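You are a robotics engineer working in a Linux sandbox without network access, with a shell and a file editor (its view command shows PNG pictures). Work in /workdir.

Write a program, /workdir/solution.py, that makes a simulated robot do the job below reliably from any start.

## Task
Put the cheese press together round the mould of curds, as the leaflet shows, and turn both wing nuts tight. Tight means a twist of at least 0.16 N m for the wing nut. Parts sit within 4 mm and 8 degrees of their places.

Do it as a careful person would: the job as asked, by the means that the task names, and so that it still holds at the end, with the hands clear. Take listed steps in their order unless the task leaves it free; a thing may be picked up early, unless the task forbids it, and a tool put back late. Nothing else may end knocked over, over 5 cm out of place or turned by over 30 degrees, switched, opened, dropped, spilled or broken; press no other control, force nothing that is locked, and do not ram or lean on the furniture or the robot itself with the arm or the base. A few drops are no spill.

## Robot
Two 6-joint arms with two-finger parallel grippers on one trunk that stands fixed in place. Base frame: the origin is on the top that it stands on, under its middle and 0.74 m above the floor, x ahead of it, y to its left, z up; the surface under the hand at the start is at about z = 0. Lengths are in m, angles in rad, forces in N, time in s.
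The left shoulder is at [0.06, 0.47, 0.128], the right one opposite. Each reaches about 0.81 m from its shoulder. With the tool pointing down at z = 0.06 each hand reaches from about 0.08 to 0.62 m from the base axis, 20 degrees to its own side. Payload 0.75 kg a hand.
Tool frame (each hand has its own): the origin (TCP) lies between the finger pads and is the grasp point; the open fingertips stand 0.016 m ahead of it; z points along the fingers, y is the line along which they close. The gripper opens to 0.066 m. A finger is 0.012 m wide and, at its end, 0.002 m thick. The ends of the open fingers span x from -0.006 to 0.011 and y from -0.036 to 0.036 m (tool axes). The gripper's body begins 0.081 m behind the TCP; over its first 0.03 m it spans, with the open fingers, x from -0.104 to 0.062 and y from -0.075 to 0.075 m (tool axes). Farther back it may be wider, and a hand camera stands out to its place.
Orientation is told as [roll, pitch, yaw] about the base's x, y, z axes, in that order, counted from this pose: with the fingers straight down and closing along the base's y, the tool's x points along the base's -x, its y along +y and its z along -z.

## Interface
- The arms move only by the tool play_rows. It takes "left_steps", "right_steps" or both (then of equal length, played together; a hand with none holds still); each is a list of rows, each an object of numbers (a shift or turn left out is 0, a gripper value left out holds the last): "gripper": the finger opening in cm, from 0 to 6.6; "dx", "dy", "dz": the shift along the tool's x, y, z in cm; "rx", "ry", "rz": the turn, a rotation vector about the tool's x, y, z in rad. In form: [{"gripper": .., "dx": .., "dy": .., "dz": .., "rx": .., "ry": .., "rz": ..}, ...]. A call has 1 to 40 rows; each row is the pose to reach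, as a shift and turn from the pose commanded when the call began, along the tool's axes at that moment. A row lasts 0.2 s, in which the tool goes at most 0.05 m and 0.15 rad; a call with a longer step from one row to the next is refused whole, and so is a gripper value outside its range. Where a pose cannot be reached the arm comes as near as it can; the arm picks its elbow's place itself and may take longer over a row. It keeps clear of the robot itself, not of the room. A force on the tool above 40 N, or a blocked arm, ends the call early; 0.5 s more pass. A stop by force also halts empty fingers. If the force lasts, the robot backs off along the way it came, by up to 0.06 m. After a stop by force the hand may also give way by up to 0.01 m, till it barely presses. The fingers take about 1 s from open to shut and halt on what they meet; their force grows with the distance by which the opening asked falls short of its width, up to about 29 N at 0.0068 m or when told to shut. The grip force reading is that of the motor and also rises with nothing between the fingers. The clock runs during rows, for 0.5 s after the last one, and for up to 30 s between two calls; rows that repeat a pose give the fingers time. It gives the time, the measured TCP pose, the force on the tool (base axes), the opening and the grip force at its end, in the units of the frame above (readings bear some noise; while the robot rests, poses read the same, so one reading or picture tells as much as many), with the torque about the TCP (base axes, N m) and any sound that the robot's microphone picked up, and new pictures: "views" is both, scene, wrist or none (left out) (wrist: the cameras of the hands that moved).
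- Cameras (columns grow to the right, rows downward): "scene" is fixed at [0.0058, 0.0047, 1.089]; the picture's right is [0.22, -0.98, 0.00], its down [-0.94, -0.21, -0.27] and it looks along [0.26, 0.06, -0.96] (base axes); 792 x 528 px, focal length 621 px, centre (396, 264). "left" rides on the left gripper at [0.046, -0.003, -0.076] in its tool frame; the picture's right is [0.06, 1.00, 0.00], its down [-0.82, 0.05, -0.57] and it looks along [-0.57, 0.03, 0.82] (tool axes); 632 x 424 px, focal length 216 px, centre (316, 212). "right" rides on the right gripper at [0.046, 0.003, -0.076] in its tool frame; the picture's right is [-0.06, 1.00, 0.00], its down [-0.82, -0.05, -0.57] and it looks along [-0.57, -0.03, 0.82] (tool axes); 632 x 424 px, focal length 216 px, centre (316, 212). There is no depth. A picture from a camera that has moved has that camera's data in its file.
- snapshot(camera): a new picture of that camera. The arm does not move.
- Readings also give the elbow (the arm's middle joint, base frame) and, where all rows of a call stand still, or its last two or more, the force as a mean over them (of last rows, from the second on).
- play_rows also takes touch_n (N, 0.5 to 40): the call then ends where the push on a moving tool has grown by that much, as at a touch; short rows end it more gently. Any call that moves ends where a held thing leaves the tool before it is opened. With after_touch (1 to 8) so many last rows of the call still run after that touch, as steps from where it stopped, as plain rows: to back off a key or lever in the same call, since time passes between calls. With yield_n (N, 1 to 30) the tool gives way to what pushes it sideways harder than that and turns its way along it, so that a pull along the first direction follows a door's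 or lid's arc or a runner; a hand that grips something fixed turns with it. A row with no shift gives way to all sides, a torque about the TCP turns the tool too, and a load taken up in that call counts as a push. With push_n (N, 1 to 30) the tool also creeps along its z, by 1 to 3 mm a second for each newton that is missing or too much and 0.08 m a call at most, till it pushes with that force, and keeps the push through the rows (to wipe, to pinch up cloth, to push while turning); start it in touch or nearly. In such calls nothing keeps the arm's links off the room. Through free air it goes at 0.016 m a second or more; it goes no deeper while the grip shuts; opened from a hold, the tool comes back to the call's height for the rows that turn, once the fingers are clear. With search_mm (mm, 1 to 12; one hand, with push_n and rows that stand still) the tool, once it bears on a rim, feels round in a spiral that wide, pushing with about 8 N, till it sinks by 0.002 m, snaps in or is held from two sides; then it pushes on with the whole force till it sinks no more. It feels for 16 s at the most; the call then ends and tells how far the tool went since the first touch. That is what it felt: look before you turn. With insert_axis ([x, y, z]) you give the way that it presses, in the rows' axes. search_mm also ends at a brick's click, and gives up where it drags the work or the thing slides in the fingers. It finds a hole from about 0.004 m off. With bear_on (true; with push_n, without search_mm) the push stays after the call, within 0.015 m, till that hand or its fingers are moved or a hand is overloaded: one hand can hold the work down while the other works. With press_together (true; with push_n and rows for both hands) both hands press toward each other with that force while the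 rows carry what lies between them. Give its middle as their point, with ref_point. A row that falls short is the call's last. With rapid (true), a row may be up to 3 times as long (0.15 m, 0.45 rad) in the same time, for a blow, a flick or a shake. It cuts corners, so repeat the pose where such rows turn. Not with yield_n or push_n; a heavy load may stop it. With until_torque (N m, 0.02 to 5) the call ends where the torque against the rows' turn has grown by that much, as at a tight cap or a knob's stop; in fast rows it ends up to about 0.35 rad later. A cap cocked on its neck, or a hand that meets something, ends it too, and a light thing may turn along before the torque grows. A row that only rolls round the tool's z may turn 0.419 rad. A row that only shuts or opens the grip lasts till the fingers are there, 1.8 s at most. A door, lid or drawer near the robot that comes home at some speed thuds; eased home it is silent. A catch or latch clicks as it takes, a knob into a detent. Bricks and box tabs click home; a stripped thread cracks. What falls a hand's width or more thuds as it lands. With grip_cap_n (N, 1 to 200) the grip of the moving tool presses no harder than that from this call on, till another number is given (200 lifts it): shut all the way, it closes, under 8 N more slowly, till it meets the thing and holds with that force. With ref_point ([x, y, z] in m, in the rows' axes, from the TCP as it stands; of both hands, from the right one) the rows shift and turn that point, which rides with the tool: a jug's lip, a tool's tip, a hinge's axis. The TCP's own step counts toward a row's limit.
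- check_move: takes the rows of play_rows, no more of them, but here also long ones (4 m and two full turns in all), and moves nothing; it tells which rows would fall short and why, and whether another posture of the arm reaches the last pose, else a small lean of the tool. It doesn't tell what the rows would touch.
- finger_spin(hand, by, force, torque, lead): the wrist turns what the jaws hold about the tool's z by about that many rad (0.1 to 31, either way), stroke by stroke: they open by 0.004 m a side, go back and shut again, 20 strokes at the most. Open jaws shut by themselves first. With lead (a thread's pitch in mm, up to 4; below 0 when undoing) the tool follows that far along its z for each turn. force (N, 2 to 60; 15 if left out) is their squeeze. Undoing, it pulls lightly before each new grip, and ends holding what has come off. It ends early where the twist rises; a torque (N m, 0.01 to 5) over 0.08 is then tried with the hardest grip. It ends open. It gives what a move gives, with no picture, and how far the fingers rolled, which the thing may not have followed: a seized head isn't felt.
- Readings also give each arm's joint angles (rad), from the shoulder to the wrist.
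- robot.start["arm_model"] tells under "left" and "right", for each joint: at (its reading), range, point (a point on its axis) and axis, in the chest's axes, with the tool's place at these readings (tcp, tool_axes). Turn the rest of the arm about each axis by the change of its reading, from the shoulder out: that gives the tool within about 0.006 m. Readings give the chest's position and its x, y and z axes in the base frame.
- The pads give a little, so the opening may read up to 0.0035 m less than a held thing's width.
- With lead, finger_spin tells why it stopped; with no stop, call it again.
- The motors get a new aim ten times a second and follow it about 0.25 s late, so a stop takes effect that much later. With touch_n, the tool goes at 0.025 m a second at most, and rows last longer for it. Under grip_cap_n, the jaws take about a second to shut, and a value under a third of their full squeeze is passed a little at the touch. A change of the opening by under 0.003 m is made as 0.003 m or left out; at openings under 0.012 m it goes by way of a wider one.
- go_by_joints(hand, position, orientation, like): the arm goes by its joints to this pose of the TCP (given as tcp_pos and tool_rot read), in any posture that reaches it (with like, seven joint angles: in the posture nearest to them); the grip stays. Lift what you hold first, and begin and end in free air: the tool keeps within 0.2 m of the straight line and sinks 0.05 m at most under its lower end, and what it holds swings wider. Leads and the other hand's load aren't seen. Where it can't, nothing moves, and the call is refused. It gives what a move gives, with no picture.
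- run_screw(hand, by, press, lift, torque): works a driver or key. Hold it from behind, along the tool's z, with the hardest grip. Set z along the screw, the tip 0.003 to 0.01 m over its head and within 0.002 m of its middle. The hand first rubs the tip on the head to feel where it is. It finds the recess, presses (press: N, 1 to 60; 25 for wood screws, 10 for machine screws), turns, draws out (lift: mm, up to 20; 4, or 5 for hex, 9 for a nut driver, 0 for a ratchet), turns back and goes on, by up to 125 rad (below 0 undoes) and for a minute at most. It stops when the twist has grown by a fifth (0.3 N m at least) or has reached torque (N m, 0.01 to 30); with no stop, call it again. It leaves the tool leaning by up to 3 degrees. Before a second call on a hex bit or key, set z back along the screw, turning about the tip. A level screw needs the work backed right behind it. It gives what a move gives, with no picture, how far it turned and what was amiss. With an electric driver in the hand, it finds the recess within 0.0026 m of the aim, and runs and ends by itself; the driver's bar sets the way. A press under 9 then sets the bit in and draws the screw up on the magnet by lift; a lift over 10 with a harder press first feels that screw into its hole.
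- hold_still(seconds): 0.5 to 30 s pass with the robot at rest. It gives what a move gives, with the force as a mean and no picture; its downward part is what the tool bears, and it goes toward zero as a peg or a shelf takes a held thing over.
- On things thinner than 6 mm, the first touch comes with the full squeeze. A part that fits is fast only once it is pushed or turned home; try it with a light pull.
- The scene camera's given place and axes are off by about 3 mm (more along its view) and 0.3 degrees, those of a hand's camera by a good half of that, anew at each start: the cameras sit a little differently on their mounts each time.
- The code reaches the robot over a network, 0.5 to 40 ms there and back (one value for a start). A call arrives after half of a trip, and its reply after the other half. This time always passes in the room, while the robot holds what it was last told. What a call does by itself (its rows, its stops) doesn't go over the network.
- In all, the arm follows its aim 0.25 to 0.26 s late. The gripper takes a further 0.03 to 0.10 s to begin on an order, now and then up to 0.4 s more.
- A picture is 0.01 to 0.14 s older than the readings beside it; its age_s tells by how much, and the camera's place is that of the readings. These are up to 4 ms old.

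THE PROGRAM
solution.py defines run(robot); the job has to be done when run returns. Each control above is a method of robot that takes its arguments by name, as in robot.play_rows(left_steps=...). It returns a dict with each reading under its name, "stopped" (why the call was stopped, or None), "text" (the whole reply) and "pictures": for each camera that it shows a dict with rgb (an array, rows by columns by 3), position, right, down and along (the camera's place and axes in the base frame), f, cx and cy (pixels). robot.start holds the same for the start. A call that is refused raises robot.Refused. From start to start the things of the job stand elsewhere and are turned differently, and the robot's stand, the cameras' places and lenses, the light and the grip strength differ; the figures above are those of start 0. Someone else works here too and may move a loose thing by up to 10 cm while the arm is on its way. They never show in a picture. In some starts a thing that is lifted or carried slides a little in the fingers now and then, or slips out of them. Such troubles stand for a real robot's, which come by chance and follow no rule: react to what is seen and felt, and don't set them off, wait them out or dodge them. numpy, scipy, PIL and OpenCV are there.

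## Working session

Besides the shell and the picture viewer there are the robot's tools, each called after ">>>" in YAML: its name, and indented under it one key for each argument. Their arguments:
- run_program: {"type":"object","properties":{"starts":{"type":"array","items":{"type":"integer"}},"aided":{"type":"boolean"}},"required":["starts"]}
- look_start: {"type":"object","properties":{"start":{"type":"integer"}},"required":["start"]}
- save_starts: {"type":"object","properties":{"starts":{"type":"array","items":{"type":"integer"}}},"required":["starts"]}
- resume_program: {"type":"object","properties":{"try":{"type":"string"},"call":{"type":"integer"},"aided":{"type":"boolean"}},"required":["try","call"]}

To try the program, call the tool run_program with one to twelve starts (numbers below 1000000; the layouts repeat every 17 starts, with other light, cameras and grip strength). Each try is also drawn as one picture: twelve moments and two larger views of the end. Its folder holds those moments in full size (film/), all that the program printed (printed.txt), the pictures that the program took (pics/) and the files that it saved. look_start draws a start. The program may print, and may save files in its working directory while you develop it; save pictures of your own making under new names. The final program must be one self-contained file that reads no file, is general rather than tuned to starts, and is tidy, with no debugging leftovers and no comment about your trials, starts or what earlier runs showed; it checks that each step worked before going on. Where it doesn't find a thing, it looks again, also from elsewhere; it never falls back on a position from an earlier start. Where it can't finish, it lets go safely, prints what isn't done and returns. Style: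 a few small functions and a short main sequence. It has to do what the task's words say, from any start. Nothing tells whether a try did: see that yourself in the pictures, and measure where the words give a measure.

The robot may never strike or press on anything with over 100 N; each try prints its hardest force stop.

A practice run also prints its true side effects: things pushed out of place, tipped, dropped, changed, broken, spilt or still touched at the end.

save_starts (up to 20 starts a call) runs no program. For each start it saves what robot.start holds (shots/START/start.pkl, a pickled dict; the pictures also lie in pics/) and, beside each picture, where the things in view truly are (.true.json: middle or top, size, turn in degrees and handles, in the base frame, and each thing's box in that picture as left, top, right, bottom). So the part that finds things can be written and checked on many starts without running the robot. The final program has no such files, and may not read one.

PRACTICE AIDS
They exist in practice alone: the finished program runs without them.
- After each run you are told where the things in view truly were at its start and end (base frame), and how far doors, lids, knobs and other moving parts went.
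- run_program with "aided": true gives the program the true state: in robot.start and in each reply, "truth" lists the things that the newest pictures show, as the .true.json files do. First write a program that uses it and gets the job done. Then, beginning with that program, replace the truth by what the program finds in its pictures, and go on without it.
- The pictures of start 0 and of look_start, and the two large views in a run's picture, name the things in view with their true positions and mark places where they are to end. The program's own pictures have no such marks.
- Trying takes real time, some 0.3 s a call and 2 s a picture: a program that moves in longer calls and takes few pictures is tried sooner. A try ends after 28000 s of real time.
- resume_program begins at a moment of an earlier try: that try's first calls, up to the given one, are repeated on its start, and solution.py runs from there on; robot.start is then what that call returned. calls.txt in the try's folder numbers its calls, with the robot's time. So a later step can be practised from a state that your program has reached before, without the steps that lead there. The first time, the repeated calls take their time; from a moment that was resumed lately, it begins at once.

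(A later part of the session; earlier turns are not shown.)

```bash
cd /workdir && cat src/c_sight.py src/d_arm.py
```

```text
# ---------------------------------------------------------------- pictures

def sample(image, pixels):
    pixels = pixels.astype(np.float32)
    return cv2.remap(image, pixels[..., 0], pixels[..., 1], cv2.INTER_LINEAR, borderMode=cv2.BORDER_REPLICATE)


def camera_pose(picture):
    axes = np.array([picture["right"], picture["down"], picture["along"]], float).T
    return pose(picture["position"], turn(cv2.Rodrigues(axes)[0]))


class Camera:
    """The lens of a picture at pose T, and the things in front of it, posed relative to it."""

    def __init__(self, picture, T, front=()):
        self.T, self.front = T, [(shape, inv(T) @ P) for shape, P in front]
        self.f, self.centre = picture["f"], np.array([picture["cx"], picture["cy"]]) - 0.5
        self.size = np.array(np.shape(picture["rgb"])[1::-1])

    def project(self, points):
        local = apply(inv(self.T), points)
        depth = local[..., 2]
        return self.centre + self.f * local[..., :2] / np.maximum(depth, 1e-4)[..., None], depth

    def rays(self, pixels):
        """Directions through pixels, scaled to a depth of one."""
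        flat = (np.asarray(pixels) - self.centre) / self.f
        return np.concatenate([flat, np.ones_like(flat[..., :1])], -1) @ self.T[:3, :3].T

    def shows(self, pixels, border=4):
        return ((pixels > border) & (pixels < self.size - 1 - border)).all(-1)

    def cast(self, pixels, things):
        """The depth and colour of the first solid that each pixel's ray meets."""
        rays = self.rays(pixels)
        depth, colour = np.full(len(rays), np.inf), np.full(len(rays), "table", object)
        for shape, T in things:
            eye, local = apply(inv(T), self.T[:3, 3]), rays @ T[:3, :3]
            for solid in shape:
                if solid.flat:
                    continue
                slope = local @ solid.planes[:, :3].T + 1e-12
                t = -(solid.planes[:, :3] @ eye + solid.planes[:, 3]) / slope
                enter, leave = np.where(slope < 0, t, 0).max(1), np.where(slope > 0, t, 9).min(1)
                hit = (enter < leave) & (enter < depth)
                depth[hit], colour[hit] = enter[hit], solid.colour
        return depth, colour


class View(Camera):
    """A picture with its colours taken relative to the table's."""

    def __init__(self, picture, T=None, front=(), table=None):
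        super().__init__(picture, camera_pose(picture) if T is None else T, front)
        self.image = np.asarray(picture["rgb"], np.float32)
        smooth = cv2.GaussianBlur(self.image, (0, 0), 0.7)
        red, green, blue = cv2.split(np.log(smooth + 8))
        a, b, self.light = red - green, blue - green, smooth.max(2)
        if table is None:
            greenish = (a < -0.12) & (abs(b + 0.2) < 0.25) & (abs(self.light - 150) < 85)
            table = np.median(a[greenish]), np.median(b[greenish])
        self.table, self.a, self.b = table, a - table[0], b - table[1]
        self.maps = {}

    def likeness(self, colour):
        """For each pixel, from 0 to 1, how well it matches a colour."""
        if colour not in self.maps:
            if colour is None:
                like = 0 * self.light
            elif colour == "black":
                like = np.clip((70 - self.light) / 25, 0, 1)
            else:
                a, b, wide_a, wide_b = COLOURS[colour]
                like = np.exp(-0.5 * (((self.a - a) / wide_a) ** 2 + ((self.b - b) / wide_b) ** 2) ** 2)
                like *= np.clip((self.light - 18) / 20, 0, 1)
            self.maps[colour] = like.astype(np.float32)
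        return self.maps[colour]


class Outline:
    """The visible outline of a shape in a view: points on the shape, pixels, normals, colours."""

    def __init__(self, view, shape, T, others=(), spacing=3.0):
        pieces = [self.trace(view, solid, T, spacing) for solid in shape]
        pieces = [piece for piece in pieces if piece] or [(np.zeros((0, 3)), np.zeros((0, 2)), [], [])]
        points, normals, colours, flats = (np.concatenate(column) for column in zip(*pieces))
        pixels, depth = view.project(apply(T, points))
        seen = view.shows(pixels)
        behind, beyond = view.cast(pixels + normals, [(shape, T)])
        seen &= (behind > depth - 2.5 * MM) & ((beyond != colours) | (behind > depth + 4 * MM) | (flats != 0))
        others = [(hider, view.T @ P) for hider, P in view.front] + list(others)
        for offset in (-2, 3):
            seen &= view.cast(pixels + offset * normals, others)[0] > depth - 3 * MM
        self.points, self.pixels = points[seen], pixels[seen]
        self.colours = colours[seen]
        self.normals = normals[seen] * np.where(flats[seen] == HOLE, -1, 1)[:, None]

    @staticmethod
    def trace(view, solid, T, spacing):
        pixels, depth = view.project(apply(T, solid.corners))
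        if depth.min() < 0.012:
            return None
        order = cv2.convexHull(pixels.astype(np.float32), returnPoints=False).ravel()
        order = np.r_[order, order[0]]
        sides = np.diff(pixels[order], axis=0)
        lengths = norm(sides, axis=1) + 1e-9
        n = int(np.clip(lengths.sum() / spacing, 6, 160))
        at = np.interp((np.arange(n) + 0.5) / n * lengths.sum(), np.r_[0, lengths.cumsum()], np.arange(len(order)))
        k, share = at.astype(int), at % 1
        a, b = order[k], order[k + 1]
        share = (share * depth[a] / (share * depth[a] + (1 - share) * depth[b]))[:, None]
        normals = sides[k][:, ::-1] * [1, -1] / lengths[k, None]
        points = solid.corners[a] * (1 - share) + solid.corners[b] * share
        return points, normals, np.full(n, solid.colour, object), np.full(n, solid.flat)

    def along(self, view, pixels):
        """How well pixels (one row for each outline point) match that point's colour."""
        like = np.zeros(pixels.shape[:2], np.float32)
        for colour in set(self.colours):
            rows = self.colours == colour
            like[rows] = sample(view.likeness(colour), pixels[rows])
        return like

    def scan(self, view, reach):
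        """Steps along each normal, the picture's slope there and, at its peaks, how much each looks like the edge."""
        steps = np.arange(-reach - 2.5, reach + 2.6, 0.5)
        line = self.pixels[:, None] + steps[:, None] * self.normals[:, None]
        side = self.normals[:, None, ::-1] * [1, -1]
        profile = sum(sample(view.image, line + k * side) for k in (-1, 0, 1)) / 3
        slope = norm(gaussian_filter1d(profile, 1.2, axis=1, order=1), axis=2)
        like = self.along(view, line)
        inside, outside = np.roll(like, 4, 1), np.roll(like, -4, 1)
        trust = np.clip(0.2 + 0.2 * inside + inside - outside, 0.02, 1)
        shiny = np.isin(self.colours, [None, "steel"])
        trust[shiny] = 0.4 + 0.3 * trust[shiny] * (self.colours[shiny] == "steel")[:, None]
        trust *= np.clip(slope / 6, 0, 1)
        peak = (slope >= np.roll(slope, 1, 1)) & (slope > np.roll(slope, -1, 1)) & (abs(steps) <= reach)
        return steps, slope, peak * trust

    def edges(self, view, reach):
        """How far along each normal the picture's edge lies, and how much to trust it."""
        steps, slope, trust = self.scan(view, reach)
        best = (trust * slope ** 0.5 * np.exp(-0.5 * (steps / reach) ** 2)).argmax(1).clip(1, len(steps) - 2)
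        rows = np.arange(len(best))
        before, at, after = (slope[rows, best + k] for k in (-1, 0, 1))
        fine = np.clip(0.5 * (before - after) / np.minimum(before - 2 * at + after, -1e-6), -1, 1)
        return steps[best] + fine / 2, trust[rows, best]

    def linearise(self, view, T):
        """How far the outline has shifted along its normals, and how that changes with the shape's and the camera's pose."""
        points = apply(T, self.points)
        pixels, depth = view.project(points)
        flat = (pixels - view.centre) / view.f
        pull = np.c_[self.normals, -(self.normals * flat).sum(1)] * (view.f / depth)[:, None] @ view.T[:3, :3].T
        slopes = np.c_[pull, np.cross(points - T[:3, 3], pull), -pull, np.cross(pull, points - view.T[:3, 3])]
        return ((pixels - self.pixels) * self.normals).sum(1), slopes


class Fit:
    """A shape at a pose that may be off by spread (three shifts, three turns).

    Once refined, count is how many points of its outline were in view, support the share of them
    that lay on edges, weakest that share among the points that fix it in its weakest level direction,
    and information what the pictures alone say about the pose.
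    """

    def __init__(self, shape, T, spread):
        self.shape, self.T, self.spread = shape, T, spread
        self.count, self.support, self.weakest, self.information = 0, 0.0, 0.0, np.zeros((6, 6))


def refine(views, fits, others=(), reaches=(2.5, 2, 1.5), shake=(1e-6,) * 6):
    """Moves the fits, and the cameras within shake, till all outlines lie on the pictures' edges."""
    items = [*fits, *views]
    guesses = [item.T for item in items]
    prior = np.diag(1 / np.concatenate([fit.spread for fit in fits] + [shake] * len(views)) ** 2)
    slot = dict(zip(items, np.arange(len(prior)).reshape(-1, 6)))
    for reach in reaches:
        outlines = [(fit, view, Outline(view, fit.shape, fit.T, [*others, *((f.shape, f.T) for f in fits if f is not fit)]))
                    for fit in fits for view in views]
        outlines = [(fit, view, line, *line.edges(view, reach)) for fit, view, line in outlines if len(line.points) > 3]
        for _ in range(4):
            information, pull, hits = 0 * prior, np.zeros(len(prior)), {fit: [] for fit in fits}
            for fit, view, line, offsets, trust in outlines:
                shift, slopes = line.linearise(view, fit.T)
                miss, both = offsets - shift, np.r_[slot[fit], slot[view]]
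                weight = trust / (1 + (miss / max(0.5, reach / 4)) ** 2) / 0.4 ** 2
                # A whole outline may show a little too wide or too narrow; that tells nothing of its distance.
                weighted = (slopes - weight @ slopes / (weight.sum() + 1 / 0.4 ** 2)) * weight[:, None]
                information[np.ix_(both, both)] += weighted.T @ slopes
                pull[both] += weighted.T @ miss
                hits[fit].append(np.c_[(abs(miss) < 1) * np.clip(trust / 0.35, 0, 1), slopes[:, :2]])
            pull += prior @ np.concatenate([change(item.T, guess) for item, guess in zip(items, guesses)])
            for item, step in zip(items, np.linalg.solve(information + prior, pull).reshape(-1, 6)):
                item.T = moved(item.T, step[:3], step[3:])
    for fit in fits:
        hit, level = np.split(np.vstack(hits[fit] or [np.zeros((0, 3))]), [1], axis=1)
        level = abs(level / (norm(level, axis=1, keepdims=True) + 1e-9) @ ring(1, 0)[:12, :2].T) ** 4
        fit.count, fit.support = len(hit), hit.sum() / max(len(hit), 6)
        fit.weakest = ((hit * level).sum(0) / np.maximum(level.sum(0), 1)).min()
        fit.information = information[np.ix_(slot[fit], slot[fit])]
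    return fits[0]


def best_shift(view, shape, T, reach, others=()):
    """The shift in the picture, up to reach pixels, that lays the outline best on its colours."""
    outline = Outline(view, shape, T, others, spacing=5)
    if len(outline.points) < 6:
        return np.zeros(2)
    steps = np.linspace(-reach, reach, 2 * min(int(reach), 22) + 1)
    shifts = np.array(list(itertools.product(steps, steps)))
    band = 1.5 + steps[1] - steps[0]
    inside, outside = (outline.along(view, (outline.pixels + k * outline.normals)[:, None] + shifts)
                       for k in (-band, band))
    return shifts[((inside - outside).mean(0) - 0.03 * (norm(shifts, axis=1) / reach) ** 2).argmax()]


def search(views, fit, others=(), reach=9):
    """Moves a fit to where, among many poses within its spread, most of its outline meets edges."""
    lines = [(view, Outline(view, fit.shape, fit.T, others)) for view in views]
    lines = [(view, line) for view, line in lines if len(line.points) > 3]
    if not lines:
        return
    peaks = np.vstack([line.scan(view, reach)[2] for view, line in lines]) ** 0.5
    slopes = np.vstack([line.linearise(view, fit.T)[1][:, :6] for view, line in lines]) * fit.spread
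    steps, rows = np.arange(peaks.shape[1]), np.arange(len(peaks))
    random, best = np.random.default_rng(0), np.zeros((1, 6))
    for blur in (4, 2.8, 2, 1.6, 1.3, 1, 0.8, 0.7, 0.6):
        worth = (peaks[:, None] * np.exp(-0.5 * ((steps[:, None] - steps) / 2 / min(blur, 1.6)) ** 2).astype(np.float32)).max(2)
        scatter = np.linalg.cholesky(inv(np.eye(6) + 3 * slopes.T @ slopes / len(rows) / blur ** 2))
        tried = np.vstack([best, best[random.integers(len(best), size=1200)] + random.normal(size=(1200, 6)) @ scatter.T])
        at = np.clip(np.rint(2 * tried @ slopes.T + steps.mean()), 0, steps[-1]).astype(int)
        best = tried[np.argsort(0.002 * (tried ** 2).sum(1) - worth[rows, at].mean(1))[:int(40 * blur)]]
    fit.T = moved(fit.T, *np.split(best[0] * fit.spread, 2))


def locate(view, shape, T, spread, reach, others=(), slide=False):
    """Fits a shape whose place in the picture may be off by up to reach pixels; with slide it keeps its height."""
    while reach > 8:
        pixel, depth = view.project(T[:3, 3])
        eye, ray = view.T[:3, 3], view.rays(pixel + best_shift(view, shape, T, reach, others))
        T = pose(eye + ray * ((T[2, 3] - eye[2]) / ray[2] if slide else depth), T[:3, :3])
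        reach /= 4
    fit = Fit(shape, T, spread)
    search([view], fit, others)
    return refine([view], [fit], others)


# ---------------------------------------------------------------- the arms

UPPER_ARM, FOREARM, HAND = np.array([0.0596, 0.3]), 0.3, 0.1997
JOINT_RANGE = np.array([[-3.0, -1.75, 0.5, -2.6, 0.2, -3.0], [3.0, 1.19, 3.0, 2.6, 2.12, 3.0]])
BIG_JOINTS = np.array([1, 1, 1, 0, 0, 0])
OPEN = 0.066
PARKED = (0, 0.22, 0.28, 0, 0, 0)
# What calibration finds for an arm, and how far each is expected to lie from its usual value:
# joint offsets, sag of three joints, shift and tilt of the arm's foot, shift and turn of the camera.
USUAL = np.zeros(20)
UNUSUAL = np.r_[0.025, 0.01, 0.01, 0.05, 0.025, 0.05, [0.001] * 3, [2.5 * MM] * 3, [0.005] * 2, [0.8 * MM] * 3, [0.003] * 3]


def read_turn(angles):
    roll, pitch, yaw = angles
    return turn(Z * yaw) @ turn(Y * pitch) @ turn(X * roll) @ DOWN


def turn_angles(R):
    R = R @ DOWN
    return [float(a) for a in (np.arctan2(R[2, 1], R[2, 2]), -np.arcsin(R[2, 0]), np.arctan2(R[1, 0], R[0, 0]))]


class Arm:
    """One arm: its kinematics as calibrated, its camera, and moves that allow for joint friction."""

    def __init__(self, robot, side):
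        self.robot, self.side = robot, side
        self.sign = 1 if side == "left" else -1
        self.senses = np.array([-self.sign, 1, 1, -self.sign, 1, -self.sign])
        start = robot.start
        self.shoulder = np.array(start["arm_model"][side]["point"][1]) + Z * start["chest position"][2]
        self.lens = start["pictures"][side]
        self.table = View(self.lens).table
        self.other, self.held, self.grasp, self.origin = None, None, None, None
        self.edges = np.zeros((2, 6))
        self.take(start)
        self.aim = self.q.copy()
        self.camera = inv(self.forward(self.q)) @ camera_pose(self.lens)
        self.tune(USUAL)

    def tune(self, values):
        self.offset, self.sag, shift, tilt, camera = np.split(values, [6, 9, 12, 14])
        self.foot = pose(self.shoulder + shift, turn([*tilt, 0])) @ pose(-self.shoulder)
        self.mount = moved(self.camera, camera[:3], camera[3:])

    # kinematics

    def forward(self, q):
        R = turn(Z * q[0])
        elbow = self.shoulder + R @ turn(Y * q[1]) @ [UPPER_ARM[0], 0, UPPER_ARM[1]]
        R = R @ turn(Y * (q[1] + q[2]))
        wrist = elbow + FOREARM * R[:, 2]
        R = R @ turn(Z * q[3]) @ turn(Y * q[4]) @ turn(Z * q[5])
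        return pose(wrist + HAND * R[:, 2], R)

    def slopes(self, q):
        T = self.forward(q)
        return np.array([change(T, self.forward(q + step)) for step in 1e-5 * np.eye(6)]).T / 1e-5

    def inverse(self, T):
        """The elbow-up joint angles for a pose; beyond its reach the elbow comes out straight."""
        wrist = T[:3, 3] - HAND * T[:3, 2] - self.shoulder
        upper, kink = norm(UPPER_ARM), np.arctan2(*UPPER_ARM)
        bend = np.arccos(np.clip((wrist @ wrist - upper ** 2 - FOREARM ** 2) / (2 * upper * FOREARM), -1, 1))
        rise = np.arctan2(norm(wrist[:2]), wrist[2]) - np.arctan2(FOREARM * np.sin(bend), upper + FOREARM * np.cos(bend))
        R = turn(-Y * (rise + bend)) @ turn(-Z * bearing(wrist)) @ T[:3, :3]
        return np.array([bearing(wrist), rise - kink, bend + kink, np.arctan2(R[1, 2], R[0, 2]),
                         np.arccos(np.clip(R[2, 2], -1, 1)), np.arctan2(R[2, 1], -R[2, 0])])

    def weights(self, q):
        """The torque that weight puts on the shoulder, the elbow and the wrist."""
        upper = UPPER_ARM @ [np.cos(q[1]), np.sin(q[1])]
        fore, hand = FOREARM * np.sin(q[1] + q[2]), HAND * np.sin(q[1] + q[2] + q[4])
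        return 9.81 * np.cumsum([0.34 * hand, 1.32 * fore, 2.1 * upper])[::-1]

    def error(self, q):
        """How far the true joint angles lie from the readings: fixed offsets and sag under weight."""
        return self.offset + np.insert(self.sag * self.weights(q), [0, 2, 3], 0)

    def trail(self, q):
        """How far each joint comes to rest from its aim on average, and how far friction adds to that."""
        shoulder, elbow, wrist = self.weights(q)
        return (np.array([0, 2.7 * shoulder, 2.1 * elbow, 0, 4 * wrist, 0]) * 1e-3,
                np.array([5, 1.5 + 1.6 * abs(shoulder), 2 + 1.8 * abs(elbow), 1.5, 1.5, 2.5]) * 1e-3)

    def solve(self, T):
        """The readings at which the hand truly has pose T."""
        true = self.inverse(inv(self.foot) @ T)
        return true - self.error(true - self.error(true))

    def strain(self, T):
        """How awkward a pose is for this arm: small where it is easy, infinite where it is out of reach."""
        q = self.solve(T)
        room = np.minimum(q - JOINT_RANGE[0], JOINT_RANGE[1] - q)
        return np.inf if room.min() < 0 else float((0.12 / (room + 0.1)).sum() + 0.03 * q[5] ** 2)

    def reaches(self, T):
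        return self.strain(T) < np.inf

    def body(self, T, gap):
        """Points on the forearm, the hand and what it holds."""
        finger = FINGER_SKIN + Y * gap / 2
        points = [HAND_SKIN, finger, finger * [1, -1, 1]]
        if self.held:
            points.append(apply(self.grasp, self.held.skin))
        q, wrist = self.inverse(T), T[:3, 3] - HAND * T[:3, 2]
        back = turn(Z * q[0]) @ turn(Y * (q[1] + q[2])) @ -Z
        return np.vstack([apply(T, np.vstack(points)), wrist - 0.045 * Z + np.outer(np.arange(0, FOREARM, 0.02), back)])

    def hand_at(self, q):
        return self.foot @ self.forward(q + self.error(q))

    @property
    def hand(self):
        return self.hand_at(self.q)

    def stance(self, T):
        """A hand pose as bearing, distance and height from the arm's foot, heading, bank and tilt."""
        out = T[:3, 3] - self.shoulder
        R = turn(-Z * bearing(out)) @ T[:3, :3] @ DOWN
        return np.array([bearing(out), norm(out[:2]), T[2, 3], np.arctan2(-R[0, 1], R[1, 1]),
                         np.arcsin(np.clip(R[2, 1], -1, 1)), np.arctan2(R[2, 0], R[2, 2])])

    def posed(self, stance):
        towards, distance, height, heading, bank, tilt = stance
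        position = [*self.shoulder[:2] + distance * turn(Z * towards)[:2, 0], height]
        return pose(position, turn(Z * (towards + heading)) @ turn(X * bank) @ turn(-Y * tilt) @ DOWN)

    def sweep(self, A, B):
        """The poses after A up to B, along an arc round the arm's foot."""
        a, b = self.stance(A), self.stance(B)
        n = int(np.ceil(max(norm((b - a)[:3] * [max(a[1], b[1]), 1, 1]) / 0.03, abs(b - a)[[0, 3, 4, 5]].sum() / 0.11, 1)))
        return [self.posed(a + (b - a) * k / n) for k in range(1, n + 1)]

    # readings and pictures

    def take(self, reply):
        """Takes in the readings; the joint angles are sharpened by the pose, which has other noise."""
        side = self.side
        T = pose(reply[side + "_tcp_pos"], read_turn(reply[side + "_tool_rot"]))
        self.joints = list(reply[side + "_joint angles"])
        q = np.delete(self.joints, 2) * self.senses
        weight = 1 / np.repeat([0.15 * MM, 1.2e-3, 0.5e-3], [3, 3, 6])
        slopes = np.vstack([self.slopes(q), np.eye(6)]) * weight[:, None]
        self.q = q + np.linalg.lstsq(slopes, np.r_[change(self.forward(q), T), [0] * 6] * weight)[0]
        self.gap = reply[side + "_finger_gap"]
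        self.force, self.torque = np.array(reply[side + "_ft_force"]), np.array(reply[side + "_torque"])

    def fingers(self, hand):
        return [(shape, hand @ pose(Y * side * self.gap / 2)) for side, shape in FINGERS.items()]

    def picture(self):
        return self.robot.snapshot(camera=self.side)["pictures"][self.side]

    def hiders(self, hand):
        """What of the robot stands in the camera's way: these fingers and the other hand."""
        return [*self.fingers(hand), *self.other.fingers(self.other.hand), (HAND_SHAPE, self.other.hand)]

    def look(self):
        return View(self.picture(), self.hand @ self.mount, self.hiders(self.hand), self.table)

    # calibration

    def find_mount(self, pictures):
        """Corrects the camera's place on the hand by where the open fingertips show."""
        tips = [finger(side, 11, OPEN / MM) for side in (1, -1)]
        spread = [3 * MM] * 3 + [0.2 * DEG] * 3
        fits = [refine([View(p, self.camera, table=self.table)], [Fit(tips, np.eye(4), spread)], reaches=(12, 8, 4, 2.5, 2))
                for p in pictures]
        shift = np.median([change(np.eye(4), fit.T) for fit in fits], axis=0)
        self.camera = inv(moved(np.eye(4), shift[:3], shift[3:])) @ self.camera
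        self.tune(USUAL)

    # moves

    def reset(self, T):
        """Goes to T through free air by the joints, which makes the robot's aim known."""
        aim = self.solve(T)
        goal = self.forward(aim)
        self.take(self.robot.go_by_joints(hand=self.side, position=goal[:3, 3].tolist(),
                                          orientation=turn_angles(goal[:3, :3]), like=self.joints))
        self.aim = aim

    def play(self, aims, gap=None, **options):
        """Plays rows through the given joint aims."""
        for first in range(0, len(aims), 40):
            back, rows = inv(self.forward(self.aim)), []
            for aim in aims[first:first + 40]:
                step = back @ self.forward(aim)
                values = np.r_[step[:3, 3] * 100, turn_vector(step[:3, :3])].tolist()
                rows.append(dict(zip(("dx", "dy", "dz", "rx", "ry", "rz"), values)))
                if gap is not None:
                    rows[-1]["gripper"] = float(gap * 100)
            reply = self.robot.play_rows(**{self.side + "_steps": rows}, **options)
            self.take(reply)
            self.aim = aim
            if reply["stopped"]:
                self.aim = self.q.copy()
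                raise Setback("the %s arm was %s" % (self.side, reply["stopped"]))

    def follow(self, poses, gap=None):
        """Moves the hand through true poses, aiming each joint ahead by as much as it trails."""
        last, aims = self.q, []
        sag, friction = self.trail(last)
        lag = np.clip((self.aim + sag - last) / friction, -1, 1)
        for T in poses:
            q = self.solve(T)
            sag, friction = self.trail(q)
            lag = np.clip(lag + (q - last) / 0.003, -1, 1)
            aims.append(q - sag + lag * friction)
            last = q
        self.play(aims, gap)
        self.edges = np.zeros((2, 6))

    def go(self, T, step=0.02):
        self.follow(between(self.hand, T, step))

    def nudge(self, shift):
        """Moves the aim on from where it is, whatever the hand has made of it."""
        T = self.forward(self.aim)
        self.play([self.inverse(P) for P in between(T, moved(T, shift))])

    def steer(self, T):
        """One small step to pose T.  Each big joint that is off is aimed past its friction; what the
        joints then fall short by goes into edges, one row for each way of turning."""
        goal, before = self.solve(T), self.q
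        sag, friction = self.trail(goal)
        way = np.sign(goal - before) * (abs(goal - before) > 0.8e-3) * BIG_JOINTS
        share = np.array([1 + way, 1 - way]) / 2
        self.play([goal - sag + way * friction + (share * self.edges).sum(0)])
        short = (goal - self.q) * np.where(BIG_JOINTS, 0.6 * abs(way), 0.35)
        stuck = abs(way) * ((self.q - before) * way < 0.5e-3) > 0
        short[stuck] = (way * np.maximum(abs(short), 1.5e-3))[stuck]
        self.edges = np.clip(self.edges + np.ceil(share) * short, -0.014, 0.014)

    def miss(self, T):
        """How far the held part, or else the hand, lies from where it would be with the hand at T."""
        point = self.grasp[:3, 3] if self.held else np.zeros(3)
        return apply(T, point) - apply(self.hand, point)

    def settle(self, T, within, tries=10):
        """Steers the hand till it is that near to pose T (twice that in height)."""
        for _ in range(tries):
            if norm(self.miss(T) * [1, 1, 0.5]) < within and norm(change(self.hand, T)[3:]) < 0.4 * DEG + 5 * within:
                break
            self.steer(T)
        say("   settle", _, self.miss(T) * 1e3, level=2)

    def sink(self, T, step):
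        """Lowers the hand straight to pose T, unless it comes to bear on something; tells the height left."""
        left = lowest = -self.miss(T)[2]
        pressed, edges, free = 0, self.edges, None
        while left > 0.6 * MM and pressed < min(left, 5 * MM):
            self.steer(moved(T, Z * max(left - step, -0.5 * MM)))
            left, pressed = -self.miss(T)[2], pressed + 0.6 * step
            say("   sink", self.miss(T) * 1e3, "pressed %.1f" % (pressed * 1e3), self.force, level=2)
            if left < lowest - 0.4 * step:
                lowest, pressed, edges = left, 0, self.edges
            if free is None or not pressed:
                free = self.force[2]
            elif self.force[2] > free + 7:
                break
        self.edges = edges
        return left

    def set_gap(self, gap):
        self.play([self.aim], gap)
        self.play([self.aim] * 2)

    def relax(self):
        """Takes off what the arm presses or pulls with."""
        self.play([self.q - self.trail(self.q)[0] + self.edges.mean(0)])
```

```bash
cd /workdir && cat src/e_room.py src/f_calibrate.py src/g_survey.py
```

```text
# ---------------------------------------------------------------- the table and what stands on it

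class Part:
    """One part of the press.  Once it is fitted, seat is its pose on the base."""

    def __init__(self, kind, T):
        self.kind, self.T, self.seat, self.checked = kind, T, None, False
        self.shape = SHAPES[kind]
        self.skin = skin(self.shape, 0.012)
        self.size = np.ptp(self.skin, axis=0).max()


def outlines(shape, T):
    """Each solid as an upright prism with a rounded rectangle under it: place, turn, half sides, radius, bottom, top."""
    for solid in shape:
        if not solid.flat:
            corners = apply(T, solid.corners).astype(np.float32)
            (x, y), (a, b), angle = cv2.minAreaRect(corners[:, :2].copy())
            centre, radius = cv2.minEnclosingCircle(corners[:, :2].copy())
            round_one = np.pi * radius ** 2 < a * b
            plan = (*centre, 0, 0, 0, radius) if round_one else (x, y, angle * DEG, a / 2, b / 2, 0)
            yield *plan, corners[:, 2].min(), corners[:, 2].max()


class Obstacles:
    """Things to keep clear of, among them the table and an arm that stands still."""

    def __init__(self, things, table=True, arm=None):
        self.table, self.arm = table, arm and KDTree(arm.body(arm.hand, arm.gap))
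        self.prisms = np.array([prism for shape, T in things for prism in outlines(shape, T)], np.float32)

    def distance(self, points):
        low, high = points.min(0), points.max(0)
        x, y, _, a, b, radius, _, top = self.prisms.T
        span = np.hypot(a, b) + radius + 0.04
        near = (x + span > low[0]) & (x - span < high[0]) & (y + span > low[1]) & (y - span < high[1]) & (top + 0.04 > low[2])
        x, y, angle, a, b, radius, bottom, top = self.prisms[near].T
        px, py, pz = points.astype(np.float32).T[..., None]
        cos, sin = np.cos(angle), np.sin(angle)
        u, v = abs((px - x) * cos + (py - y) * sin) - a, abs((py - y) * cos - (px - x) * sin) - b
        aside = np.hypot(u.clip(0), v.clip(0)) - radius
        to_arm = self.arm.query(points[::4], distance_upper_bound=0.08)[0].min() - 0.035 if self.arm else 1
        apart = np.maximum(aside, np.maximum(pz - top, bottom - pz))
        return min(apart.min(initial=0.04), to_arm, low[2] if self.table else 1)


class Room:
    """The arms, the parts and the fixed things, and ways for the arms between them."""

    def __init__(self, robot):
        self.robot, self.arms = robot, [Arm(robot, side) for side in ("left", "right")]
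        self.arms[1].other, self.arms[0].other = self.arms
        self.parts, self.base, self.home, self.scene_error, self.failed = [], None, None, np.eye(4), []
        self.fixed = [(CAMERA_POST, np.eye(4))] + [(ARM_FOOT, pose([*arm.shoulder[:2], 0])) for arm in self.arms]
        self.random = np.random.default_rng(0)

    def things(self, *skip):
        """The parts as shapes and poses, a held one where it is now."""
        for arm in self.arms:
            if arm.held:
                arm.held.T = arm.hand @ arm.grasp
        return [(part.shape, part.T) for part in self.parts if part not in skip]

    def obstacles(self, arm):
        return Obstacles(self.fixed + self.things(arm.held), arm=arm.other)

    def fitted(self):
        return [part for part in self.parts if part.seat is not None]

    def loose(self, kind):
        return [part for part in self.parts if part.kind == kind and part.seat is None]

    def move_base(self, T):
        for part in self.fitted():
            part.T = T @ part.seat

    def route(self, arm, A, B, gap, tries=150):
        """Poses from A to B that keep the arm and its load clear of everything, or None."""
        if direct := self.short_route(arm, A, B, gap, tries):
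            return direct
        home = arm.posed([*PARKED[:4], *arm.stance(A)[4:]] if arm.held else PARKED)
        second = self.short_route(arm, home, B, gap, tries)
        first = second and self.short_route(arm, A, home, gap, tries)
        return first and first + second

    def short_route(self, arm, A, B, gap, tries):
        obstacles = self.obstacles(arm)
        ends = [(T, 0.7 * obstacles.distance(arm.body(T, gap)) - 2 * MM) for T in (A, B)]

        def clear(T):
            needed = min(margin, *(room + 0.2 * norm(T[:3, 3] - end[:3, 3]) for end, room in ends))
            return obstacles.distance(arm.body(T, gap)) >= needed

        for margin, count in ((0.025, 20), (0.015, tries)):
            for stops in itertools.islice(self.detours(arm, arm.stance(A), arm.stance(B)), count):
                legs = [arm.sweep(P, Q) for P, Q in zip([A] + stops, stops + [B])]
                poses = [T for leg in legs for T in leg + leg[-1:]]
                if (all(map(clear, poses[::-3])) and all(map(arm.reaches, poses)) and all(map(clear, poses))
                        and abs(np.diff([arm.solve(T) for T in [A] + poses], axis=0)).max() < 0.4):
                    return poses
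        return None

    def detours(self, arm, a, b):
        """Stops to try on the way between two stances: none, then ever higher ones, then any."""
        def raised(stance, height, scatter):
            stance = stance + scatter * self.random.normal(size=6) * [0.2, 0.07, 0, 0.7, 0, 0 if arm.held else 0.3]
            stance[1:3] = max(stance[1], 0.2), max(stance[2], height)
            while stance[1] > 0.3 and not arm.reaches(arm.posed(stance)):
                stance[1] -= 0.02
            return arm.posed(stance)

        yield []
        for height in np.arange(0.08, 0.36, 0.04):
            yield [raised(a, height, 0), raised(b, height, 0)]
        while True:
            height = self.random.uniform(0.1, 0.34)
            yield [raised(stance, height, self.random.integers(2)) for stance in (a, a, b, b)][self.random.integers(2):]

    def travel(self, arm, T, gap=None):
        poses = self.route(arm, arm.hand, T, max(arm.gap, gap or 0), 400)
        if poses is None:
            raise Setback("there is no clear way for the %s arm" % arm.side)
        arm.follow(poses, gap)

    def travel_to_any(self, arm, options):
        """Takes an empty hand to the first of these poses that has a clear way; tells whether there was one."""
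        for T in options:
            poses = self.route(arm, arm.hand, T, OPEN, 40)
            if poses:
                arm.follow(poses, OPEN)
                return True
        return False

    def park(self, arm):
        if norm(arm.hand[:3, 3] - arm.posed(PARKED)[:3, 3]) > 0.03:
            self.travel(arm, arm.posed(PARKED), OPEN)


# ---------------------------------------------------------------- calibration

class Calibration:
    """Finds how both arms differ from their readings, and where the base stands, from views of it."""

    def __init__(self, arms, base):
        self.arms, self.first, self.views = arms, base, []
        self.spread = np.r_[6 * MM, 6 * MM, 1 * DEG, UNUSUAL, UNUSUAL]
        self.values = np.zeros(len(self.spread))

    def add(self, arm, view, fit):
        floor = np.diag(np.repeat([0.25 * MM, 0.12 * DEG], 3) ** 2)
        weight = np.linalg.cholesky(inv(inv(fit.information + np.eye(6)) + floor)).T
        self.views.append((arm, arm.q, view.T, fit.T, weight))
        fitted = least_squares(self.misses, self.values, max_nfev=8)
        self.values = fitted.x
        return self.adopt(self.values)

    def adopt(self, values):
        base, *tunings = np.split(values * self.spread, [3, 3 + len(USUAL)])
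        for arm, tuning in zip(self.arms, tunings):
            arm.tune(USUAL + tuning)
        return moved(self.first, [*base[:2], 0], Z * base[2])

    def misses(self, values):
        base, misses = self.adopt(values), [values]
        for arm, q, camera, seen, weight in self.views:
            miss = weight @ change(seen, camera @ inv(arm.hand_at(q) @ arm.mount) @ base)
            misses.append(miss / (1 + miss @ miss / 60) ** 0.25)
        return np.concatenate(misses)


def base_views(room, arm):
    """Endless, widely differing hand poses from which the arm's camera sees the whole base."""
    obstacles, middle = room.obstacles(arm), room.base.T[:3, 3]
        for _ in range(3000):
            stance = arm.stance(pose(middle + room.random.uniform([-0.22, -0.05, 0.2], [0.1, 0.27, 0.3]) * [1, arm.sign, 1]))
            stance[3:] = (0, 1.3, 0, -1.3)[n % 4] + room.random.uniform(-0.6, 0.6), *room.random.uniform([-0.3, -0.1], [0.3, 0.8])
            T = arm.posed(stance)
            x, y, depth = apply(inv(T @ arm.mount), middle + 0.05 * Z)
            if (abs(x) < 0.5 * depth and -0.65 * depth < y < -0.15 * depth and arm.strain(T) < 1.6
                    and obstacles.distance(arm.body(T, OPEN)) >= 0.039):
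                yield T
                break


def calibrate(room):
    """Learns both arms' errors by looking at the base from all round."""
    calibration = Calibration(room.arms, room.base.T)
    for arm in room.arms:
        good = 0
        for T in itertools.islice(base_views(room, arm), 24):
            room.travel(arm, T)
            view, spread, others = arm.look(), [0.02] * 3 + [0.1] * 3, room.things(room.base)
            fit = locate(view, BASE, room.base.T, spread, 40 if good < 3 else 12, others)
            fit = locate(view, BASE, fit.T, spread, 0, others)
            if fit.support > 0.62 and fit.count > 120:
                room.move_base(calibration.add(arm, view, fit))
                good += 1
            if good == 10:
                break
        if good < 5:
            raise Setback("the %s arm could not be calibrated" % arm.side)
        room.park(arm)


# ---------------------------------------------------------------- finding the parts

# Each part's main colour and the height at which it shows (mm); the gauge is known by its holder.
LOOKS = {
    "base": ("wood", 30), "bar": ("wood", 20), "mould": ("white", 60), "dish": ("blue", 15),
    "tray": ("tin", 5), "follower": ("wood", 12), "gauge": ("dark wood", 12), "block": ("dark wood", 30),
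    "spring": ("red", 22), "collar": ("brass", 8), "nut": ("steel", 10),
}
CELL = 0.003
TABLE = np.moveaxis(np.mgrid[-0.12:0.72:CELL, -0.6:0.6:CELL, 0:1][..., 0], 0, -1)
ON_TABLE = np.array([5 * MM, 5 * MM, 1 * MM, 0.25 * DEG, 0.25 * DEG, 7 * DEG])
# The ways in which a part may rest on the table, if not just upright.
RESTS = {
    "gauge": [pose([0, 0.026, 0.002])],
    "spring": [np.eye(4), pose([0, 0.015, 0.0095], turn(X * np.pi / 2))],
    "nut": [pose([0, 0.011, 0.0078], turn(X * np.pi / 2)), np.eye(4)],
}
PAIRS = ("spring", "collar", "nut")


def from_above(view, colour, height):
    """How well each spot of a grid over the table, at that height, matches a colour."""
    pixels, depth = view.project(TABLE + height * Z)
    return sample(view.likeness(colour), pixels) * view.shows(pixels) * (depth > 0.05) * (depth < 0.0025 * view.f)


def guesses(view, kind, shape, count=8):
    """For the spots where a part's plan stands out most from the table, its poses there, the best first."""
    colour, height = LOOKS[kind]
    like, table = (from_above(view, name, height * MM).astype(np.float32) for name in (colour, "table"))
    poses, scores = [], []
    for rest in RESTS.get(kind, [np.eye(4)]):
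        for yaw in range(0, 1 if kind in ROUND and lean(rest) == 0 else 360, 12):
            poses.append(upright([0, 0, 0], yaw * DEG) @ rest)
            plan = np.zeros((101, 101), np.float32)
            for solid in shape:
                if solid.colour == colour:
                    cv2.fillConvexPoly(plan, cv2.convexHull(np.int32(apply(poses[-1], solid.corners)[:, 1::-1] / CELL + 50.5)), 1)
            rim = cv2.dilate(plan, np.ones((11, 11))) - cv2.dilate(plan, np.ones((3, 3)))
            contrast = cv2.filter2D(like, -1, plan / plan.sum() - rim / rim.sum())
            scores.append(contrast * (0.1 + cv2.filter2D(table, -1, rim / rim.sum())))
    scores = np.dstack(scores)
    best = scores.max(2)
    peaks = np.argwhere((best == cv2.dilate(best, np.ones((13, 13)))) & (best > 0.03))
    return [[moved(poses[n], TABLE[i, j]) for n in np.argsort(-scores[i, j])]
            for i, j in sorted(peaks, key=lambda ij: -best[tuple(ij)])[:count]]


def standing_out(view, shape, T, colour, others):
    """How well a shape's picture has that colour, and how much of what surrounds it is table."""
    inside = np.zeros(view.size[::-1], np.uint8)
    for solid in shape:
        pixels, depth = view.project(apply(T, solid.corners))
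        if depth.min() > 0.02 and solid.corners[:, 2].min() < 0.03:
            cv2.fillConvexPoly(inside, cv2.convexHull(np.rint(pixels * 8).astype(np.int32)), 1, shift=3)
    width = int(np.clip(0.006 * view.f / view.project(T[:3, 3])[1], 2, 12))
    near, far = (cv2.dilate(inside, cv2.getStructuringElement(cv2.MORPH_ELLIPSE, (k * width + 1,) * 2)) for k in (2, 4))
    rows, columns = np.nonzero(far > near)
    if inside.sum() < 12 or len(rows) < 12:
        return 0.0, 0.0
    free = np.isinf(view.cast(np.c_[columns, rows], others)[0]) * (1 - view.likeness("black")[rows, columns])
    table = (view.likeness("table")[rows, columns] * free).sum() / max(free.sum(), 0.6 * len(rows))
    return view.likeness(colour)[inside > 0].mean(), table


def sightings(room, view, kind):
    """Where a view shows a part of this kind on a free spot of the table, as (score, pose), the best first."""
    shape, colour, found = SHAPES[kind] + HOLDER * (kind == "gauge"), LOOKS[kind][0], []
    others = room.things()
    taken = Obstacles([thing for thing in room.fixed + others if (thing[0], kind) != (HOLDER, "gauge")], table=False)
    for poses in guesses(view, kind, shape):
        if kind == "nut":
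            poses.sort(key=lambda T: -np.prod(standing_out(view, shape, T, colour, ())))
        for T in poses[:10 if kind == "nut" else 3] if taken.distance(poses[0][None, :3, 3]) > 0 else []:
            reach = 0.012 * view.f / view.project(T[:3, 3])[1]
            fit = locate(view, shape, T, ON_TABLE, reach, others, slide=True)
            score = fit.support * fit.weakest * np.prod(standing_out(view, shape, fit.T, colour, others)) ** 0.5
            found.append((score, fit.T))
    return sorted(found, key=lambda sighting: -sighting[0])


def missing(room, kind):
    return 1 + (kind in PAIRS) - sum(part.kind == kind for part in room.parts)


def notice(room, view, kind, least=0.1, ruled_out=()):
    """Adds the missing parts of a kind that a view shows, and returns them."""
    new = []
    for score, T in sightings(room, view, kind) if missing(room, kind) else []:
        apart = all(norm(T[:2, 3] - P[:2, 3]) > 0.035 for P in [*ruled_out, *(part.T for part in new)])
        if score > least and apart and missing(room, kind):
            new.append(Part(kind, T))
            room.parts.append(new[-1])
            note_seen(room, view, new[-1], score)
            if kind == "gauge":
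                room.fixed = [thing for thing in room.fixed if thing[0] is not HOLDER] + [(HOLDER, T)]
    return new


def find_leaflet(view):
    """The middle of the leaflet's foot: where a leaning sheet fits best that is white inside and not round about."""
    def whiteness(points):
        pixels = view.project(places[:, None] + np.array(points) * MM)[0]
        return (sample(view.likeness("white"), pixels) * view.shows(pixels)).mean(1)

    places, across = TABLE[::2, ::2].reshape(-1, 3), range(-200, 201, 20)
    inside = whiteness([(z / 2, y, z) for z in (8, 20, 60, 120) for y in across])
    outside = whiteness([(-10, y, 0) for y in across] + [(z / 2, y, z) for z in range(10, 130, 12) for y in (-225, 225)])
    return upright(places[(inside - outside).argmax()])


def overview(room):
    """The scene camera's view with both arms out of the way."""
    for arm in room.arms:
        room.park(arm)
    picture = room.robot.snapshot(camera="scene")["pictures"]["scene"]
    return View(picture, room.scene_error @ camera_pose(picture))


def viewpoints(room, arm, point, rises, distances):
    """Clear hand poses from which the camera shows a point, from within these elevations and distances."""
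    obstacles = room.obstacles(arm)
    for _ in range(4000):
        side, dip, roll, rise, distance = room.random.uniform(*np.c_[[-np.pi, np.pi], [0.2, 0.62], [-0.4, 0.4], rises, distances])
        R = turn(Z * side) @ turn(Y * (np.pi / 2 + rise)) @ turn(Z * (roll - np.pi / 2))
        T = pose(point - distance * R[:, 2], R @ turn(-X * dip)) @ inv(arm.mount)
        if arm.strain(T) < 2.2 and obstacles.distance(arm.body(T, OPEN)) >= 0.03:
            yield T


def close_look(room, point, distance):
    """A view of a point on the table from above, by whichever arm gets there; None if neither does."""
    for arm in sorted(room.arms, key=lambda arm: norm(arm.shoulder - point)):
        room.park(arm.other)
        poses = itertools.islice(viewpoints(room, arm, point, (0.9, 1.5), (distance, distance + 0.06)), 8)
        if room.travel_to_any(arm, sorted(poses, key=arm.strain)):
            return arm.look()
    return None


def inspect(room, part):
    """Finds a loose part anew from near by; returns what is found of its kind there."""
    view = close_look(room, part.T[:3, 3], 0.15 + 0.5 * part.size)
    room.parts.remove(part)
    return notice(room, view, part.kind, 0.3) if view else []


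def find(room, kind):
    """The loose parts of a kind, each checked from near by; failing that, the whole table is searched for one."""
    ruled_out, places = [], list(itertools.product((0.02, 0.22, 0.42), (-0.4, -0.14, 0.14, 0.4))) * 2
    for place in [None, None] + places:
        for _ in range(3):
            for part in [part for part in room.loose(kind) if not part.checked]:
                found = inspect(room, part)
                ruled_out += [] if found else [part.T]
                for new in found:
                    new.checked = norm(new.T[:3, 3] - part.T[:3, 3]) < 0.04
        if room.loose(kind):
            return room.loose(kind)
        if place is None:
            notice(room, overview(room), kind, ruled_out=ruled_out)
        elif view := close_look(room, np.array([*place, 0]), 0.27):
            notice(room, view, kind, 0.2)
    raise Setback("no %s can be found" % kind)


def find_press(room, view, T):
    """The pose of the base, with all that is fitted on it, in a view; it may have been moved from pose T."""
    press = [Solid(apply(part.seat, solid.corners) / MM, solid.colour, solid.flat) for part in room.fitted() for solid in part.shape]
    for reach, yaws in ((0, [0]), (90, range(-84, 91, 12))):
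        fits = [locate(view, press, moved(T, spin=Z * yaw * DEG), ON_TABLE, reach, slide=True) for yaw in yaws]
        best = max(fits, key=lambda fit: fit.support * fit.weakest)
        say("   press in scene", mm(change(T, best.T)), "%.2f/%.2f" % (best.support, best.weakest), level=2)
        if best.weakest > 0.4:
            return levelled(best.T, 0)
    raise Setback("the base cannot be found")


def has_moved(A, B):
    return norm(change(A, B)[[0, 1, 5]] / [4 * MM, 4 * MM, 2 * DEG]) > 1


def look_round(room):
    """Checks from above that all things are where they were, and finds those that are not."""
    view = overview(room)
    if room.base and has_moved(room.base.T, T := find_press(room, view, room.base.T)):
        room.move_base(T)
    for kind in LOOKS:
        for part in room.loose(kind):
            part.checked = False
            if standing_out(view, part.shape, part.T, "table", ())[0] > 0.55:
                room.parts.remove(part)
        notice(room, view, kind)


def survey(room):
    """Finds the leaflet and the parts, and calibrates the arms and the scene camera on the base."""
    room.parts, room.base = [], None
    room.fixed = [thing for thing in room.fixed if thing[0] is not LEAFLET] + [(LEAFLET, find_leaflet(overview(room)))]
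    look_round(room)
    room.base, = room.loose("base") or find(room, "base")
    room.base.seat = np.eye(4)
    room.base.T = before = find_press(room, overview(room), room.base.T)
    calibrate(room)
    if has_moved(before, find_press(room, overview(room), before)):
        raise Setback("the base was moved while the arms were being calibrated")
    room.scene_error = room.base.T @ inv(before)
    room.parts, room.home = [room.base], room.base.T
```

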